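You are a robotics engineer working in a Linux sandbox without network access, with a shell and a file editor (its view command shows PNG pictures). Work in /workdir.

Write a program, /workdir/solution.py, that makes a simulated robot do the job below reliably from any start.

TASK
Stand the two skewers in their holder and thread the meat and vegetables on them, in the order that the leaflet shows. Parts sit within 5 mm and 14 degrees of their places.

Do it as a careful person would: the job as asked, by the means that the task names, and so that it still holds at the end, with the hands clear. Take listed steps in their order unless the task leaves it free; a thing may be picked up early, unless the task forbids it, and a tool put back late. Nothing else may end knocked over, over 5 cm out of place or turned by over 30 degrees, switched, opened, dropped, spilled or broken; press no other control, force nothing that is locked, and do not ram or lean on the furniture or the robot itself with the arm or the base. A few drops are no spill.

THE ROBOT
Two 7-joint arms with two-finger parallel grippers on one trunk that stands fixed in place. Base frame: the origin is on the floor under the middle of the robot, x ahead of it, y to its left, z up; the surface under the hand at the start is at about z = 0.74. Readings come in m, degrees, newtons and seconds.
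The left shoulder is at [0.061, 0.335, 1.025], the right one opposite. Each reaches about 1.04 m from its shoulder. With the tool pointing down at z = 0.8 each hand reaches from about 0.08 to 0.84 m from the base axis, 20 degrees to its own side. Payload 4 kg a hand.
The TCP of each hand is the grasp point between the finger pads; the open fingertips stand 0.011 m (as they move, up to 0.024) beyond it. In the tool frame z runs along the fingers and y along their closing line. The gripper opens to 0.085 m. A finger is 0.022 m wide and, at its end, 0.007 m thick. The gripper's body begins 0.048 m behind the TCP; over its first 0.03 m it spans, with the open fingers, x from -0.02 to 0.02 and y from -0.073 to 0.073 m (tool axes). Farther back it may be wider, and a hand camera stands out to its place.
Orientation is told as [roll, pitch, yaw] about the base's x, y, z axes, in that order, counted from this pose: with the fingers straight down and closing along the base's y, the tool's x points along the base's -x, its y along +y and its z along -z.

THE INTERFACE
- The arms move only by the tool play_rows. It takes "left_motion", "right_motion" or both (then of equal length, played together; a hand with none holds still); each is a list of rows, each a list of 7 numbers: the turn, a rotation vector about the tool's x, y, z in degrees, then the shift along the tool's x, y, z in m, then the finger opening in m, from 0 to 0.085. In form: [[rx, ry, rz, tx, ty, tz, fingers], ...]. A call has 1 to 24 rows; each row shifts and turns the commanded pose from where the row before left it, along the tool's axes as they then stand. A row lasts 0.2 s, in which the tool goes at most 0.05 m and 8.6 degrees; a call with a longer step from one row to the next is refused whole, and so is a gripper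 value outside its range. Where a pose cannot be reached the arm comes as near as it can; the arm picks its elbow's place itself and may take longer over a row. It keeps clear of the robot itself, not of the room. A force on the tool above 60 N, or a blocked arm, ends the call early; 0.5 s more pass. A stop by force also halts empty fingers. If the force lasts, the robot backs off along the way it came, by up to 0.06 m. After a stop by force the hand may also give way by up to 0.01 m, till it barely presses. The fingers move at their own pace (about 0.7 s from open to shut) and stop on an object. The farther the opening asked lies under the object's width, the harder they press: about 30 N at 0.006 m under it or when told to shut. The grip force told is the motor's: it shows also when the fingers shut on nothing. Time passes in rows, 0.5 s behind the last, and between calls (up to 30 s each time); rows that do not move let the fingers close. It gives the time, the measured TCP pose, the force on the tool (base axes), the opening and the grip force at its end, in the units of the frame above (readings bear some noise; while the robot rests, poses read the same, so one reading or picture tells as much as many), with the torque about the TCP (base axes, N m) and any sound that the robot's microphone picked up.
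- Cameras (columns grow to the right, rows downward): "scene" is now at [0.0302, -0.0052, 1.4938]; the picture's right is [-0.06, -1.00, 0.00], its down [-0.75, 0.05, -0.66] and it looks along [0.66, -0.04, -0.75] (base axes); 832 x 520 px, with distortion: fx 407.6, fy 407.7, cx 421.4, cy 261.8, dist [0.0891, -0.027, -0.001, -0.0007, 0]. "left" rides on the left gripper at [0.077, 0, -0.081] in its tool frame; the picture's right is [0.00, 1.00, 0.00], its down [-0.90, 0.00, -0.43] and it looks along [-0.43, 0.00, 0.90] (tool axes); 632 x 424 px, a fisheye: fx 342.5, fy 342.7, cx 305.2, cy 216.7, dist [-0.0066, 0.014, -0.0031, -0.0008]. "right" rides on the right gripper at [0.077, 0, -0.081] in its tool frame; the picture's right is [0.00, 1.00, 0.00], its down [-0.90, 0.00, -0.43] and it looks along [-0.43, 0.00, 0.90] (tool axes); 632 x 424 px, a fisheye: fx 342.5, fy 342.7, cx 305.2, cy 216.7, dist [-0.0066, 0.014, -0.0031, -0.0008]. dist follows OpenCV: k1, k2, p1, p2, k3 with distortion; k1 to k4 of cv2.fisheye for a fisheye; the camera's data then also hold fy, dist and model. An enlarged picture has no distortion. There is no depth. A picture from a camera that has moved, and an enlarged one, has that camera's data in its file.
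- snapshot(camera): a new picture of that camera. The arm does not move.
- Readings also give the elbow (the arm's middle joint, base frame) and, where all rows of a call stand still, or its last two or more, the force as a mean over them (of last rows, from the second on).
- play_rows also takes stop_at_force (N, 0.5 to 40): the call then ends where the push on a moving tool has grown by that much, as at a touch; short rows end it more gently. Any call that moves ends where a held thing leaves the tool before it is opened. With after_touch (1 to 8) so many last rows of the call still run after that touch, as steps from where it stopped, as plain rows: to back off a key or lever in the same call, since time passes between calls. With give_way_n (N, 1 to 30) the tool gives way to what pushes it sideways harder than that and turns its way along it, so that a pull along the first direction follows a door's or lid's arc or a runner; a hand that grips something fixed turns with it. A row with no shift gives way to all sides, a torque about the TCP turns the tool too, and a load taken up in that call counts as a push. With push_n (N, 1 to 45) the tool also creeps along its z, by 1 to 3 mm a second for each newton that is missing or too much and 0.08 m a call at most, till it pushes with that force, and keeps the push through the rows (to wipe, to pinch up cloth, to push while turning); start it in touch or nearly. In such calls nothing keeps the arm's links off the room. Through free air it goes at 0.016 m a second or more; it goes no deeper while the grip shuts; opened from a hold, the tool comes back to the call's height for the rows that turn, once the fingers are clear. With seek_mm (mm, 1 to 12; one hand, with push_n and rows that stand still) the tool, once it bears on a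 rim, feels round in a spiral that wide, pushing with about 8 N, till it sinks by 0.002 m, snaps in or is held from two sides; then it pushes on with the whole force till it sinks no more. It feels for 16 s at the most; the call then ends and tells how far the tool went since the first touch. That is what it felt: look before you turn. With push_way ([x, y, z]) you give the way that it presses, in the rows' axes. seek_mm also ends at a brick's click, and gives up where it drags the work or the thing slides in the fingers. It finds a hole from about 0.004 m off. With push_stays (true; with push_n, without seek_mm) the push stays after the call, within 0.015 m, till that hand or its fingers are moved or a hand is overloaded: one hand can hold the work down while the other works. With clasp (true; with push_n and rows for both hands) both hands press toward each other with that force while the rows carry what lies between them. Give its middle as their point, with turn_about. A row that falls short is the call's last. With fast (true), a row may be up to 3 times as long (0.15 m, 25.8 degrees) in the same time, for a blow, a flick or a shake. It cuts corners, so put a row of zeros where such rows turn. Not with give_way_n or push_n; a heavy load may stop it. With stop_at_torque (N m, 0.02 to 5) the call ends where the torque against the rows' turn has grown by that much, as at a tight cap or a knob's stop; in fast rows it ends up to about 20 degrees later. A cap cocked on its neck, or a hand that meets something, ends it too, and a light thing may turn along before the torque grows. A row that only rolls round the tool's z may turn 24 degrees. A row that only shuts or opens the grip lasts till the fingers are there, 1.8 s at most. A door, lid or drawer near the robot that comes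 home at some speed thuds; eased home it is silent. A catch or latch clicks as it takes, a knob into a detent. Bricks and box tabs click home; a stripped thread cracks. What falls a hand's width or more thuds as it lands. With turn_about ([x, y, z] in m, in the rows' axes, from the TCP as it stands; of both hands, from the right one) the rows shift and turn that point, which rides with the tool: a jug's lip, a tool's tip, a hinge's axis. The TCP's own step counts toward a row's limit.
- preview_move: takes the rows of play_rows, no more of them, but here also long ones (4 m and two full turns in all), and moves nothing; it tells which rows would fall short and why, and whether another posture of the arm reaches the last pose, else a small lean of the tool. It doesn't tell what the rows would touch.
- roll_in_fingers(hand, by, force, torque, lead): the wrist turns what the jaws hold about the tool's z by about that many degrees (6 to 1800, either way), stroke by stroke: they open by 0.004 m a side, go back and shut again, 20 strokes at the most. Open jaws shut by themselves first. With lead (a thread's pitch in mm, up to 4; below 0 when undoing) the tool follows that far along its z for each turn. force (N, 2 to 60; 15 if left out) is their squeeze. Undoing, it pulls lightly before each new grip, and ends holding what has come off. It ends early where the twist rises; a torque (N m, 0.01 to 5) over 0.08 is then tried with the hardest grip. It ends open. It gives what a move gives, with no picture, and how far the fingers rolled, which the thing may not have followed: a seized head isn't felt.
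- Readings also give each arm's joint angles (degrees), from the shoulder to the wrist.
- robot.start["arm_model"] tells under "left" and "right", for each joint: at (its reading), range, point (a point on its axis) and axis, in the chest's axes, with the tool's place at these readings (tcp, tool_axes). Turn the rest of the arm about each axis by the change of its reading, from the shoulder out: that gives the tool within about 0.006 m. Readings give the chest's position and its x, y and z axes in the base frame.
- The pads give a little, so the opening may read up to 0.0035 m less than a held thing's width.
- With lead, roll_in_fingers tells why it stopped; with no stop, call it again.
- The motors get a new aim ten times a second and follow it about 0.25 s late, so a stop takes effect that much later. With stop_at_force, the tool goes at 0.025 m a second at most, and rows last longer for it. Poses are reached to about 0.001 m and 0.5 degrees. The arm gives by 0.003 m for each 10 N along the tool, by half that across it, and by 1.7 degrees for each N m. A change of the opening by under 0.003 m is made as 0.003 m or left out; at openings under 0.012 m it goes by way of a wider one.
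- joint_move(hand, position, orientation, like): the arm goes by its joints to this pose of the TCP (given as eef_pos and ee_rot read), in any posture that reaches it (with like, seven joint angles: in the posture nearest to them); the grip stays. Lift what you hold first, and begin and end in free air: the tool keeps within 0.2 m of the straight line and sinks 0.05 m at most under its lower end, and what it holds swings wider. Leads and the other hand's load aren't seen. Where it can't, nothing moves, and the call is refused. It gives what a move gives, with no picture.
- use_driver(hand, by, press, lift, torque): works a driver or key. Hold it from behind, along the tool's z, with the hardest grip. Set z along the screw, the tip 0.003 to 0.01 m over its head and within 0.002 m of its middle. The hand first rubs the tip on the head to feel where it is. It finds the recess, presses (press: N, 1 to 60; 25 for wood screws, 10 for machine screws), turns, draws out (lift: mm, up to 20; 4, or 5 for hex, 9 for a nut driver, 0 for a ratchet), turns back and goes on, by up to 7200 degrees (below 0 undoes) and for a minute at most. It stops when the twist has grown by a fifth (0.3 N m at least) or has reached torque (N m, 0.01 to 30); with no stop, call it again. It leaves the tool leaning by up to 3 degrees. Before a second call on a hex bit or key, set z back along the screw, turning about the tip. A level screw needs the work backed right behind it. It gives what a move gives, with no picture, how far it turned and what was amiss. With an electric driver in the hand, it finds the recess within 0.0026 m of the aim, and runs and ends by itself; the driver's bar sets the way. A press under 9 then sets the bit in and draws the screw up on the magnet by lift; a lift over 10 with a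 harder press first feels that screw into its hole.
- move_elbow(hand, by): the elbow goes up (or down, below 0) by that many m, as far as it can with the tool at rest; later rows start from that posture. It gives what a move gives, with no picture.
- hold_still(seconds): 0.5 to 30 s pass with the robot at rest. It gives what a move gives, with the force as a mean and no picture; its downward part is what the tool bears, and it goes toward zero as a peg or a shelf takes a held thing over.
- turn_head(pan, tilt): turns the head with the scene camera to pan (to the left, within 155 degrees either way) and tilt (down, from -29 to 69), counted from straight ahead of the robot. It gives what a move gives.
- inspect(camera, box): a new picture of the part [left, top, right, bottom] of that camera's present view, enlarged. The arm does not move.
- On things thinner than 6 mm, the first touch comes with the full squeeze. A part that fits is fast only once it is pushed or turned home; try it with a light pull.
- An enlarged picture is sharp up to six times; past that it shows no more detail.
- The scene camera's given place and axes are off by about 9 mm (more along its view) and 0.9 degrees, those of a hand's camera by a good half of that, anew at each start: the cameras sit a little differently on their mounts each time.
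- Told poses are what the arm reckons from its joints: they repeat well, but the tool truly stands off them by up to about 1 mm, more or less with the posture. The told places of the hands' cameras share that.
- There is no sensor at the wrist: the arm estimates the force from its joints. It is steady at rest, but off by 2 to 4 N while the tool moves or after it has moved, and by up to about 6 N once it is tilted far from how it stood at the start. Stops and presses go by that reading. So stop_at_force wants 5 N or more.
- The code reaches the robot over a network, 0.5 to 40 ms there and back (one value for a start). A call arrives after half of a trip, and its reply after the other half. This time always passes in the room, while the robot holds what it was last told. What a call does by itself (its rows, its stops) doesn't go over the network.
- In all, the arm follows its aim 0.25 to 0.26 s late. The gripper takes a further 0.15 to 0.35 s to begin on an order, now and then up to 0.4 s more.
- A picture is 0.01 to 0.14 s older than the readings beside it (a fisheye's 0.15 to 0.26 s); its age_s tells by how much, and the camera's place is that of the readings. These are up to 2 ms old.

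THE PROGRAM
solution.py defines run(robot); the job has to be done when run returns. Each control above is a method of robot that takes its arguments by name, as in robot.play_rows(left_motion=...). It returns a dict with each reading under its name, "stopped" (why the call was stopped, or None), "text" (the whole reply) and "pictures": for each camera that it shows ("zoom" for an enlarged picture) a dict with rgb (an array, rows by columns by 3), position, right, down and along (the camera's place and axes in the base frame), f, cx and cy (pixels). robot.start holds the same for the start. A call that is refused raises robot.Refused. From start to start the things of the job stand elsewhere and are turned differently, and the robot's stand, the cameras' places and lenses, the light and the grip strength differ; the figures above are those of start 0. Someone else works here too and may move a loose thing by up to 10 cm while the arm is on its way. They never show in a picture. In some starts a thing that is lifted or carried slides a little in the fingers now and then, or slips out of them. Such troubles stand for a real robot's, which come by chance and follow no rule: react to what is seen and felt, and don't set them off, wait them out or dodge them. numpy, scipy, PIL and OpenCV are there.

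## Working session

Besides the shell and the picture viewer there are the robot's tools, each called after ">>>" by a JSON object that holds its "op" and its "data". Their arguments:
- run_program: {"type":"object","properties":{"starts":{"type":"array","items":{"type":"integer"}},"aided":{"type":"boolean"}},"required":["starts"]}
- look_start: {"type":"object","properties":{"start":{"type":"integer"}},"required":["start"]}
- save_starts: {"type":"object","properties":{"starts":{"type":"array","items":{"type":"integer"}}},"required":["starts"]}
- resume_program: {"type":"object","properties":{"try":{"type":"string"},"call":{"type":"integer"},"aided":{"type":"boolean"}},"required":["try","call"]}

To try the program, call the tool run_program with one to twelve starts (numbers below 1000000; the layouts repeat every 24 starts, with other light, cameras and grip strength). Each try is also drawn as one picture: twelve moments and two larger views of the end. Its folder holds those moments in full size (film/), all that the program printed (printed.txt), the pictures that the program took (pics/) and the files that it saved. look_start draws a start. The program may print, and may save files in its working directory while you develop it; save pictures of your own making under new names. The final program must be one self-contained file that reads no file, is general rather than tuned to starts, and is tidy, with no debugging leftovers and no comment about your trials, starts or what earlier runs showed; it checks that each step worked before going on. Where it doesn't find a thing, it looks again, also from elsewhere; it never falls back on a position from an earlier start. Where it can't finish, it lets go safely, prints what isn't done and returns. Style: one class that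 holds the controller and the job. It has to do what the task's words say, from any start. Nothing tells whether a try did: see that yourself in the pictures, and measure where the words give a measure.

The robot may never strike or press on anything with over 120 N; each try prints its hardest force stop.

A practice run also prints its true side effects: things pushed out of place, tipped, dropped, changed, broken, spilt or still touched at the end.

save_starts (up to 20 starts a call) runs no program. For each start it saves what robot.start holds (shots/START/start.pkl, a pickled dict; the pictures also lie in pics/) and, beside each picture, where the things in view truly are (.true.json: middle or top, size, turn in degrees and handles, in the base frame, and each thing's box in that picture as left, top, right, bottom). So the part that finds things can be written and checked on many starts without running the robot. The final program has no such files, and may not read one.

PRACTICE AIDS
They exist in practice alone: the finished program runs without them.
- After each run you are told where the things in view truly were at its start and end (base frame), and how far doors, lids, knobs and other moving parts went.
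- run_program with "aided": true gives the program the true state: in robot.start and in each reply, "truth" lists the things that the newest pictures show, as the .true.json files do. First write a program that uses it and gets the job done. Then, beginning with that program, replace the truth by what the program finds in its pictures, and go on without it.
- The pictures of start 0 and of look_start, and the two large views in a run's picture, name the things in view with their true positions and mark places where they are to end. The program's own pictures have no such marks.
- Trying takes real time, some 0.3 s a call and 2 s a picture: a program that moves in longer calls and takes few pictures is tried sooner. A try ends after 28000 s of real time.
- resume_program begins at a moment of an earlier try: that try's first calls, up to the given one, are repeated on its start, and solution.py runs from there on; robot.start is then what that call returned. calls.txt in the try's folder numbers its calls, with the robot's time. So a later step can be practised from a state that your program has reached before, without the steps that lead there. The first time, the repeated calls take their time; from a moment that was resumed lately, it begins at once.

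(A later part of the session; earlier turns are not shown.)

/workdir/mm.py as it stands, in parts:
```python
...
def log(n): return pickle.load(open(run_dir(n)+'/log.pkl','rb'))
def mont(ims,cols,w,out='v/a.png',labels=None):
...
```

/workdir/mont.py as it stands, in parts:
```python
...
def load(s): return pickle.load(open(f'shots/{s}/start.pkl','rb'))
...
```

```bash
cd /workdir && ls && cat dev/lib.py && cat dev/e6.py && cat mm.py && cat tr.py && cat b.sh
```

```text
b.sh
cal1.py
cal2.py
cal3.py
dev
geo.py
mm.py
mont.py
pics
room.py
runs
shots
solution.py
start0
tr.py
v
import numpy as np, pickle, cv2
from scipy.spatial.transform import Rotation as Rot
from scipy.optimize import least_squares
np.set_printoptions(suppress=True,linewidth=200)
R0=np.diag([-1.,1,-1])
def rot(ax,deg): return Rot.from_euler(ax,deg,degrees=True).as_matrix()
def ori(yaw,tilt=0): 
    "tilt>0: fingers lean to the camera side"
    return rot('z',yaw)@rot('y',tilt)@R0
def pose(r,h): return np.array(r[h+'_eef_pos']), Rot.from_euler('xyz',r[h+'_ee_rot'],degrees=True).as_matrix()@R0
def unit(v): return np.asarray(v,float)/np.linalg.norm(v)
class Cam:
    def __init__(s,pic):
        s.rgb=pic.get('rgb'); s.p=np.array(pic['position'],float)
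        M=np.array([pic['right'],pic['down'],pic['along']],float).T
        u,_,vt=np.linalg.svd(M); s.R=u@vt
        s.f=np.array([pic['f'],pic.get('fy',pic['f'])]); s.c=np.array([pic['cx'],pic['cy']])
        s.model=pic.get('model'); s.dist=np.array(pic.get('dist',[]),float)
    def K(s): return np.array([[s.f[0],0,s.c[0]],[0,s.f[1],s.c[1]],[0,0,1]])
    def pix(s,Q):
        Q=np.asarray(Q,float); x,y,z=Q[...,0],Q[...,1],Q[...,2]
        if s.model=='fisheye':
            r=np.hypot(x,y)+1e-12; t=np.arctan2(r,z); k=s.dist
            d=t*(1+k[0]*t**2+k[1]*t**4+k[2]*t**6+k[3]*t**8)/r; u,v=x*d,y*d
        else:
            u,v=x/z,y/z
            if s.model:
                k1,k2,p1,p2,k3=s.dist; r2=u*u+v*v; d=1+k1*r2+k2*r2**2+k3*r2**3
                u,v=u*d+2*p1*u*v+p2*(r2+2*u*u), v*d+p1*(r2+2*v*v)+2*p2*u*v
        return np.stack([u,v],-1)*s.f+s.c
    def project(s,P): return s.pix((np.asarray(P,float)-s.p)@s.R)
    def local(s,px):
        px=np.asarray(px,float); q=px.reshape(-1,1,2)
        if s.model=='fisheye': n=cv2.fisheye.undistortPoints(q,s.K(),s.dist)[:,0]
        elif s.model: n=cv2.undistortPoints(q,s.K(),s.dist)[:,0]
        else: n=(q[:,0]-s.c)/s.f
        d=np.c_[n,np.ones(len(n))]; d/=np.linalg.norm(d,axis=1)[:,None]
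        return d.reshape(px.shape[:-1]+(3,))
    def ray(s,px): return s.local(px)@s.R.T
    def at(s,px,z):
        d=s.ray(px); return s.p+d*((z-s.p[2])/d[...,2])[...,None]
class Dev:
    def __init__(s,robot):
        s.robot=robot; s.r=robot.start; s.log=[]; s.g={'left':.085,'right':.085}
        for h in s.g: s.g[h]=min(.085,s.r[h+'_grip_width'])
        s.cmd={h:pose(s.r,h) for h in s.g}
    def pose(s,h): return pose(s.r,h)
    def rows(s,h,way,g,step=.045,turn=8):
        p,R=s.pose(h); out=[]
        for p1,R1 in way:
            p1=np.array(p1,float)
            rv=Rot.from_matrix(R.T@R1).as_rotvec()
            n=int(max(np.linalg.norm(p1-p)/step,np.degrees(np.linalg.norm(rv))/turn))+1
            for i in range(n):
                Ri=R@Rot.from_rotvec(rv*i/n).as_matrix()
                out.append([float(v) for v in list(np.degrees(rv/n))+list(Ri.T@(p1-p)/n)+[g]])
            p,R=p1,R1
        return out
    def path(s,h,way,g=None,step=.045,turn=8,still=2,**kw):
        if g is not None: s.g[h]=g
        rows=s.rows(h,way,s.g[h],step,turn)+[[0,0,0,0,0,0,s.g[h]]]*still
        s.cmd[h]=(np.array(way[-1][0],float),way[-1][1])
        for i in range(0,len(rows),24):
            s.r=s.robot.play_rows(**{h+'_motion':rows[i:i+24]},**kw)
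            if 'out of reach' in s.r['text'] or (s.r['stopped'] and 'stop_at_force' not in kw): s.say(h,way[-1]); raise SystemExit('move failed')
            if s.r['stopped']: s.cmd[h]=s.pose(h); break
        s.say(h,way[-1])
    def say(s,h,goal=None):
        p,R=s.pose(h); r=s.r
        e='' if goal is None else f"err {np.round((p-goal[0])*1e3,1)}"
        extra=[l for l in r['text'].split('\n') if not l.startswith(('t:','left_','right_','chest','head')) and 'allow a turn' not in l]
        print(r['t'],h[0],(p*1e3).round(1),e,'F',r[h+'_wrist_force'],'g',r[h+'_grip_width'],r[h+'_grip_force'],r['stopped'] or '',extra or '')
    def go(s,h,p,R=None,g=None,**kw): s.path(h,[(p,s.cmd[h][1] if R is None else R)],g,**kw)
    def by(s,h,d,**kw): s.go(h,s.cmd[h][0]+d,**kw)
    def grip(s,h,g):
        s.g[h]=g; s.r=s.robot.play_rows(**{h+'_motion':[[0,0,0,0,0,0,g]]}); s.say(h)
    def keep(s,tag,res,name):
        pic=res['pictures'][name]
        s.log.append(dict(tag=tag,pic=pic,r={k:v for k,v in s.r.items() if k not in('pictures','arm_model')},truth=res.get('truth')))
        return Cam(pic)
    def snap(s,c,tag=''): return s.keep(c+':'+tag,s.robot.snapshot(camera=c),c)
    def zoom(s,c,box,tag=''): return s.keep(c+':zoom:'+tag,s.robot.inspect(camera=c,box=[int(v) for v in box]),'zoom')
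    def handcam(s,h):
        if h=='scene': return Cam(s.robot.snapshot(camera='scene')['pictures']['scene'])
        p,R=s.pose(h); a=np.radians(25.5)
        M=R@np.array([[0,1,0],[-np.cos(a),0,-np.sin(a)],[-np.sin(a),0,np.cos(a)]]).T
        return Cam(dict(position=p+R@[.077,0,-.081],right=M[:,0],down=M[:,1],along=M[:,2],f=342.5,cx=310,cy=214,model='fisheye',dist=[0,0,0,0]))
    def zoomat(s,c,P,half,tag=''):
        u,v=s.handcam(c).project(P); W,H=(832,520) if c=='scene' else (632,424)
        return s.zoom(c,[max(0,u-half),max(0,v-half),min(W,u+half),min(H,v+half)],tag)
    def truth(s,name,near):
        T=[t for t in s.log[-1]['truth'] if name in t['name']]
        return min(T,key=lambda t:np.linalg.norm(np.array(t['centre'])[:2]-np.array(near)[:2]))
    def save(s): pickle.dump(s.log,open('log.pkl','wb'))
def run(robot):
    d=Dev(robot)
    import contextlib
    with open('out.txt','w') as f, contextlib.redirect_stdout(f):
        try: main(d,robot)
        except SystemExit as e: print(e)
        finally: d.save()

def ext(w): return .0107+np.sqrt(.05715**2-(w/2-.005)**2)-.0431
def swing(p0,p1,a0,a1,n=6): return [(np.array(p0)+(np.array(p1)-p0)*t,ori(*(np.array(a0)+(np.array(a1,float)-a0)*t))) for t in np.arange(1,n+1)/n]
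def tru(d,name,near):
    t=d.truth(name,near); print('   truth',t['name'],t['centre'],t['yaw'],t['tilt']); return t
def jmove(d,h,p,R,like=None):
    kw={} if like is None else dict(like=[float(v) for v in like])
    try: d.r=d.robot.joint_move(hand=h,position=[float(v) for v in p],orientation=[float(v) for v in Rot.from_matrix(R@R0.T).as_euler('xyz',degrees=True)],**kw)
    except d.robot.Refused as e: print('refused',e); return False
    d.cmd[h]=(np.array(p,float),R); d.say(h,d.cmd[h]); print('  q',d.r[h+'_joint angles']); return True
def wait(d,t=.5): d.r=d.robot.hold_still(seconds=t)
SH={'left':np.array([.061,.335,1.025]),'right':np.array([.061,-.335,1.025])}
def angles(h,R):
    y,r,t=Rot.from_matrix(R@R0.T).as_euler('ZXY',degrees=True)
    return np.array([(y+40)%360-40 if h=='left' else (y-40)%360+40,t])
def travel(d,h,p,yaw,tilt,**kw):
    p0,R=d.pose(h); d.path(h,swing(p0,p,angles(h,R),(yaw,tilt),max(1,int(abs(angles(h,R)[0]-yaw)/30))),**kw)
    print('    q',np.round(d.r[h+'_joint angles']).astype(int),'elbow',d.r[h+'_elbow'])
def main(d,robot):
    T=robot.start['truth']; y0=[t for t in T if 'beech' in t['name']][0]['centre'][1]+.003
    def park(h):
        s=1 if h=='left' else -1
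        travel(d,h,[.42,s*max(.36,s*y0+.42),1.0],180,10)
    d.r=robot.turn_head(pan=float(np.degrees(np.arctan2(y0,.65))),tilt=48.)
    p=d.pose('right')[0]; d.go('right',[p[0]-.05,min(p[1],y0-.33),p[2]])
    for h,s in (('left',1),('right',-1)):
        for x,y,z,yaw,t in ((.56,.12,.90,0,-10),(.56,.10,.89,60,0),(.58,.08,.88,120,25),(.56,.06,.90,180,10),(.62,.02,.86,180,55),(.62,.12,.88,220,35)):
            travel(d,h,[x,y0+s*y,z],yaw if s>0 else 360-yaw,t); d.snap(h,'cal')
        park(h)
    c=d.snap('scene','all'); T=d.log[-1]['truth']
    for k in range(4):
        uv=c.project([[x,y0+.52-.26*k-e,.76] for x in (.48,.86) for e in (0,.26)])
        d.zoom('scene',np.r_[np.maximum(uv.min(0)-5,0),uv.max(0)+5],'survey')
    P=[t for t in T if any(k in t['name'] for k in ('cube','chunk','tomato'))]
    for h in ('left','right'):
        Q=sorted([t for t in P if (t['centre'][1]>y0)==(h=='left')],key=lambda t:t['centre'][1])
        for t in Q:
            c=np.array(t['centre']); az=np.degrees(np.arctan2(*(c-SH[h])[1::-1])); A=rot('z',az)
            views=[(40,[-.05,.06,.18]),(40,[-.05,-.06,.18])]
            if 60<t['tilt']<150: views+=[(65,[-.11,-.08,.15]),(65,[-.11,.08,.15])]
            for tilt,off in views:
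                R=ori(180+az,tilt)
                try: travel(d,h,c+A@off-R@[.0775,0,-.081],180+az,tilt)
                except SystemExit: print('FAILED'); continue
                d.zoomat(h,c,75,t['name']); d.log[-1]['thing']=t
        park(h)
import sys,pickle,cv2,numpy as np,glob
def run_dir(n): return glob.glob(f'/workdir/runs/{int(n):03d}_*')[0]
def log(n): return pickle.load(open(run_dir(n)+'/log.pkl','rb'))
def mont(ims,cols,w,out='v/a.png',labels=None):
    T=[]
    for k,im in enumerate(ims):
        s=w/im.shape[1]; im=cv2.resize(np.ascontiguousarray(im),None,fx=s,fy=s,interpolation=cv2.INTER_AREA if s<1 else cv2.INTER_CUBIC)
        if labels is not None: cv2.putText(im,str(labels[k]),(4,16),0,.55,(255,0,255),2)
        T.append(im)
    rows=[]
    for i in range(0,len(T),cols):
        r=T[i:i+cols]; H=max(t.shape[0] for t in r); row=np.zeros((H,w*cols,3),np.uint8)
        for j,t in enumerate(r): row[:t.shape[0],j*w:j*w+t.shape[1]]=t[:,:w]
        rows.append(row)
    cv2.imwrite('/workdir/'+out,np.vstack(rows)[:,:,::-1])
if __name__=='__main__':
    L=log(sys.argv[1]); cols=int(sys.argv[2]); w=int(sys.argv[3])
    idx=[int(a) for a in sys.argv[4:]] or range(len(L))
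    mont([L[i]['pic']['rgb'] for i in idx],cols,w,labels=[f"{i} {L[i]['tag']}" for i in idx])
import json,glob,pickle,numpy as np
def things(s):
    out=[]
    for c in ['scene','left','right']:
        for t in json.load(open(f'shots/{s}/pics/000_{c}.true.json'))['things']:
            if not any(t['name']==u['name'] and np.allclose(t['centre'],u['centre'],atol=2e-3) for u in out): out.append(t)
    return out
if __name__=='__main__':
  for s in range(24):
    T=things(s)
    d=pickle.load(open(f'shots/{s}/start.pkl','rb'))
    sk=[t for t in T if 'skewer' in t['name']]
    P=[t for t in T if 'skewer' not in t['name'] and 'board' not in t['name']]
    print(s,len(P),[ (t['centre'],t['yaw']) for t in sk][:1], 'tilts',[t['tilt'] for t in P if t['tilt']>0], 'x',min(t['centre'][0] for t in P),max(t['centre'][0] for t in P),'y',min(t['centre'][1] for t in P),max(t['centre'][1] for t in P), 'z',d['chest position'][2], set(tuple(t['size']) for t in P) if s<3 else '')
#!/bin/bash
cat dev/lib.py dev/$1.py > solution.py
```

```bash
cd /workdir && cat cal2.py cal3.py geo.py; ls runs; ls runs/010_start1; ls shots/0 shots/0/pics
```

```text
import sys,time; sys.path.insert(0,'dev')
from lib import *; from mm import *
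np.set_printoptions(suppress=True,precision=3,linewidth=160)
def ortho(c,x0=.46,x1=.90,y0=-.4,y1=.3,res=.0006,z=.745):
    X,Y=np.meshgrid(np.arange(x1,x0,-res),np.arange(y1,y0,-res),indexing='ij')
    P=np.stack([X,Y,np.full_like(X,z)],-1); uv=c.project(P).astype(np.float32)
    return cv2.remap(c.rgb,uv[...,0],uv[...,1],cv2.INTER_CUBIC),uv,P
def matches(C):
    sift=cv2.SIFT_create(3000,contrastThreshold=.01); F=[]
    for c in C:
        o,uv,P=ortho(c); g=cv2.cvtColor(o,cv2.COLOR_RGB2GRAY)
        ok=cv2.erode((o.max(2)>60).astype(np.uint8),np.ones((9,9)))
        k,d=sift.detectAndCompute(g,ok); q=np.array([a.pt for a in k],np.float32)
        px=cv2.remap(uv,q[:,:1],q[:,1:],cv2.INTER_LINEAR)[:,0]
        F.append((q,d,px,np.array([a.size for a in k])))
    M=[]
    for i in range(len(C)):
        for j in range(i):
            for a,b in cv2.BFMatcher().knnMatch(F[i][1],F[j][1],k=2):
                if a.distance<.7*b.distance and np.linalg.norm(F[i][0][a.queryIdx]-F[j][0][a.trainIdx])<40 and F[i][3][a.queryIdx]<12:
                    M.append((i,j,C[i].local(F[i][2][a.queryIdx]),C[j].local(F[j][2][a.trainIdx])))
    return [np.array(x) for x in zip(*M)]
def gaps(ps,Rs,M):
    i,j,a,b=M; da=np.einsum('nij,nj->ni',Rs[i],a); db=np.einsum('nij,nj->ni',Rs[j],b)
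    n=np.cross(da,db); nn=np.linalg.norm(n,axis=1); w=ps[j]-ps[i]
    ta=np.einsum('ni,ni->n',np.cross(w,db),n)/nn**2
    return np.einsum('ni,ni->n',w,n)/nn, ps[i]+da*ta[:,None], nn
if __name__=='__main__':
    L=log(4)
    V=[l for l in L if l['tag'].count(':')==1 and l['tag'].startswith('left')][3:]
    C=[Cam(v['pic']) for v in V]; T=[pose(v['r'],'left') for v in V]
    A=np.vstack([np.c_[R,np.eye(3)] for p,R in T]); y=np.concatenate([c.p-p for c,(p,R) in zip(C,T)])
    x=np.linalg.lstsq(A,y,rcond=None)[0]; print('tool, base offset',x*1e3,'res',np.std(A@x-y)*1e3)
    t=time.time(); M=matches(C); print(len(M[0]),time.time()-t)
    tp=np.array([p for p,R in T]); tR=np.array([R for p,R in T]); cp=np.array([c.p for c in C]); cR=np.array([c.R for c in C])
    Rm=rot('z',90); Rm=rot('y',-25.5)@Rm; print(np.degrees(Rot.from_matrix(Rm.T@tR[0].T@cR[0]).as_rotvec()))
    keep=gaps(cp,cR,M)[2]>.2; M=[m[keep] for m in M]
    def m1(x): return tp+tR@(np.array([.077,0,-.081])+x[:3]*1e-3), tR@Rm@Rot.from_rotvec(x[3:6],degrees=True).as_matrix()
    def m2(x): return cp+tR@(x[:3]*1e-3), cR@Rot.from_rotvec(x[3:6],degrees=True).as_matrix()
    def m3(x): return tp+tR@(np.array([.077,0,-.081])+x[:3]*1e-3), cR@Rot.from_rotvec(x[3:6],degrees=True).as_matrix()
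    for m in (m1,m2,m3):
        s=least_squares(lambda x:gaps(*m(x),M)[0]*1e3,np.zeros(6),loss='cauchy',f_scale=.3)
        g,P,_=gaps(*m(s.x),M); h,e=np.histogram(P[:,2],np.arange(.73,.76,.001))
        print(s.x,s.cost,np.median(abs(g))*1e3,h)
from cal2 import *
L=log(4)
V=[l for l in L if l['tag'].count(':')==1 and l['tag'].startswith('left')][3:]
C=[Cam(v['pic']) for v in V]; T=[pose(v['r'],'left') for v in V]
M=matches(C)
tp=np.array([p for p,R in T]); tR=np.array([R for p,R in T]); cp=np.array([c.p for c in C]); cR=np.array([c.R for c in C])
Rm=rot('y',-25.5)@rot('z',90)
keep=gaps(cp,cR,M)[2]>.15; M=[m[keep] for m in M]
def ang(ps,Rs,M):
    i,j,a,b=M; da=np.einsum('nij,nj->ni',Rs[i],a); db=np.einsum('nij,nj->ni',Rs[j],b); w=ps[j]-ps[i]
    e=np.einsum('ni,ni->n',w,np.cross(da,db))
    return 342*e/np.sqrt((np.cross(w,da)**2).sum(1)+(np.cross(w,db)**2).sum(1))
def m1(x): return tp+tR@(np.array([.0775,0,-.081])+x[:3]*1e-3), tR@Rm@Rot.from_rotvec(x[3:6],degrees=True).as_matrix()
def m2(x): return cp+tR@(x[:3]*1e-3), cR@Rot.from_rotvec(x[3:6],degrees=True).as_matrix()
def m4(x):
    p,R=m2(x); y=x[6:].reshape(-1,6); return p+y[:,:3]*1e-3, Rot.from_rotvec(y[:,3:],degrees=True).as_matrix()@R
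for m,n in ((m1,6),(m2,6),(m4,6+6*len(V))):
    def f(x): return np.r_[ang(*m(x),M), (x[6:].reshape(-1,6)/[.2,.2,.2,.04,.04,.04]).ravel()*.3]
    s=least_squares(f,np.zeros(n),loss='cauchy',f_scale=.4)
    g,P,_=gaps(*m(s.x),M); a=ang(*m(s.x),M); h,e=np.histogram(P[abs(a)<.5,2],np.arange(.7305,.76,.001))
    print(s.x[:6],s.cost,np.median(abs(a)),h)
    if n>6: print(s.x[6:].reshape(-1,6))
i,j=M[:2]
print(np.array([[np.sum((i==a)&(j==b)) for b in range(len(V))] for a in range(len(V))]))
ps,Rs=m4(s.x)
for c,p,R in zip(C,ps,Rs): c.p,c.R=p,R
pickle.dump(C,open('v/C4.pkl','wb'))
from cal2 import *
C=pickle.load(open('v/C4.pkl','rb')); L=log(4)
def zc(k,c):
    z=Cam(L[k]['pic']); z.p,z.R=c.p,c.R; return z
def grid(c,x0,x1,y0,y1,z,res,st=.01):
    o=ortho(c,x0,x1,y0,y1,res,z)[0].copy()
    for x in np.arange(np.ceil(x0/st)*st,x1,st):
        r=int(round((x1-x)/res)); o[r:r+1,::4]=(0,0,255); cv2.putText(o,f'{x*1e3:.0f}',(0,r),0,.4,(0,0,255))
    for y in np.arange(np.ceil(y0/st)*st,y1,st):
        r=int(round((y1-y)/res)); o[::4,r:r+1]=(0,0,255); cv2.putText(o,f'{y*1e3:.0f}',(r,10),0,.4,(0,0,255))
    return o
if __name__=='__main__':
    a=grid(C[7],.655,.765,-.22,.02,.7465,.00015)
    b=grid(C[2],.535,.635,-.22,.02,.759,.00015)
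    cv2.imwrite('v/a.png',np.vstack([a,b[:,:a.shape[1]]])[:,:,::-1])
    print([ (round(zc(k,C[9]).f[0]),zc(k,C[9]).c) for k in (13,14)])
003_start0
004_start0
005_start0
006_start0
007_start0
008_start0
008_start24
009_start0
009_start24
009_start48
010_start1
010_start17
010_start19
010_start2
010_start20
010_start21
010_start4
010_start7
calls.txt
film
film.png
log.pkl
out.txt
pics
printed.txt
solution.py
shots/0:
pics
start.pkl

shots/0/pics:
000_left.json
000_left.png
000_left.true.json
000_right.json
000_right.png
000_right.true.json
000_scene.json
000_scene.png
000_scene.true.json
```

```bash
cd /workdir && python3 -c "
import pickle
from mm import *
L=pickle.load(open('runs/010_start4/log.pkl','rb'))
for i,l in enumerate(L): print(i,l['tag'],l['pic']['rgb'].shape, (l['thing']['tilt'],l['thing']['yaw']) if 'thing' in l else '')
mont([l['pic']['rgb'] for l in L[:17]],4,480,labels=[i for i in range(17)])
"
```

```text
0 left:cal (424, 632, 3) 
1 left:cal (424, 632, 3) 
2 left:cal (424, 632, 3) 
3 left:cal (424, 632, 3) 
4 left:cal (424, 632, 3) 
5 left:cal (424, 632, 3) 
6 right:cal (424, 632, 3) 
7 right:cal (424, 632, 3) 
8 right:cal (424, 632, 3) 
9 right:cal (424, 632, 3) 
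10 right:cal (424, 632, 3) 
11 right:cal (424, 632, 3) 
12 scene:all (520, 832, 3) 
13 scene:zoom:survey (518, 832, 3) 
14 scene:zoom:survey (518, 832, 3) 
15 scene:zoom:survey (518, 832, 3) 
16 scene:zoom:survey (518, 832, 3) 
17 left:zoom:chicken cube (632, 632, 3) (97, 11.0)
18 left:zoom:chicken cube (632, 632, 3) (97, 11.0)
19 left:zoom:chicken cube (632, 632, 3) (97, 11.0)
20 left:zoom:chicken cube (632, 632, 3) (97, 11.0)
21 left:zoom:chicken cube (632, 632, 3) (0, 47.0)
22 left:zoom:chicken cube (632, 632, 3) (0, 47.0)
23 left:zoom:lamb cube (632, 632, 3) (0, 10.0)
24 left:zoom:lamb cube (632, 632, 3) (0, 10.0)
25 left:zoom:chicken cube (632, 632, 3) (0, 1.0)
26 left:zoom:chicken cube (632, 632, 3) (0, 1.0)
27 right:zoom:onion chunk (632, 632, 3) (27, 106.0)
28 right:zoom:onion chunk (632, 632, 3) (27, 106.0)
29 right:zoom:small tomato (632, 632, 3) (0, -123.0)
30 right:zoom:small tomato (632, 632, 3) (0, -123.0)
31 right:zoom:pepper chunk (632, 632, 3) (0, 52.0)
32 right:zoom:pepper chunk (632, 632, 3) (0, 52.0)
33 right:zoom:pepper chunk (632, 632, 3) (0, -159.0)
34 right:zoom:pepper chunk (632, 632, 3) (0, -159.0)
35 right:zoom:lamb cube (632, 632, 3) (0, 76.0)
36 right:zoom:lamb cube (632, 632, 3) (0, 76.0)
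37 right:zoom:lamb cube (632, 632, 3) (16, -49.0)
38 right:zoom:lamb cube (632, 632, 3) (16, -49.0)
```

View /workdir/v/a.png

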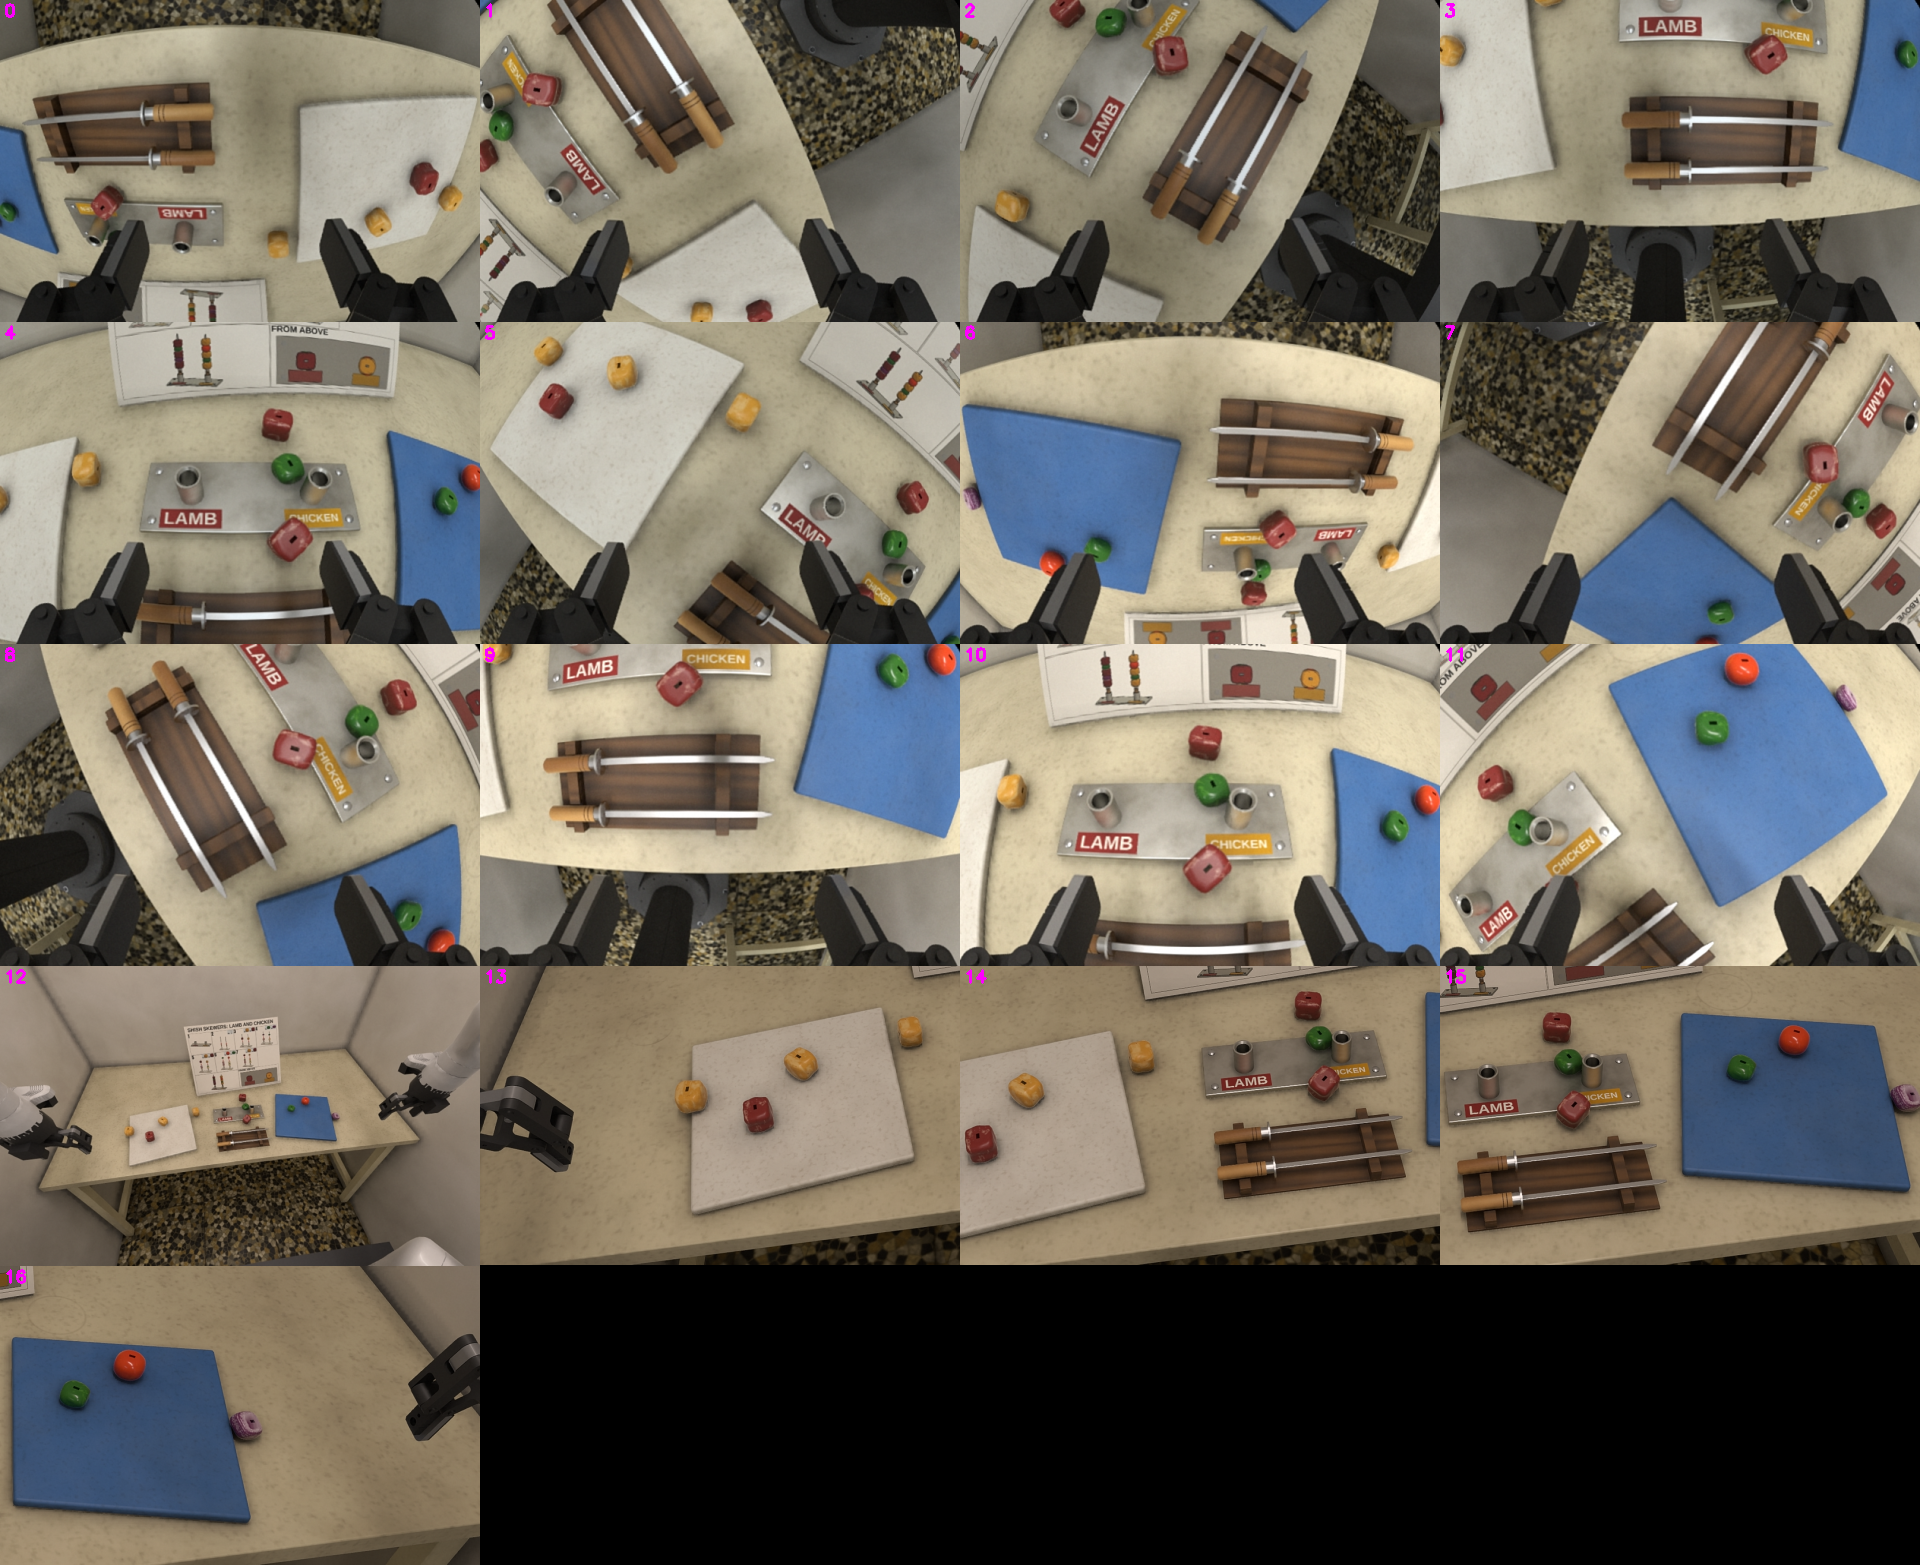

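```bash
cd /workdir && python3 -c "
import pickle
from mm import *
ims=[];lab=[]
for s in (4,2,17,20,21,7,1,19):
    L=pickle.load(open(f'runs/010_start{s}/log.pkl','rb'))
    for i,l in enumerate(L):
        if 'thing' in l and l['thing']['tilt']>0:
            ims.append(l['pic']['rgb'][116:516,116:516]); lab.append(f\"{s}.{i} t{l['thing']['tilt']}\")
print(len(ims))
mont(ims,8,240,labels=lab)
"
```

```text
34
```

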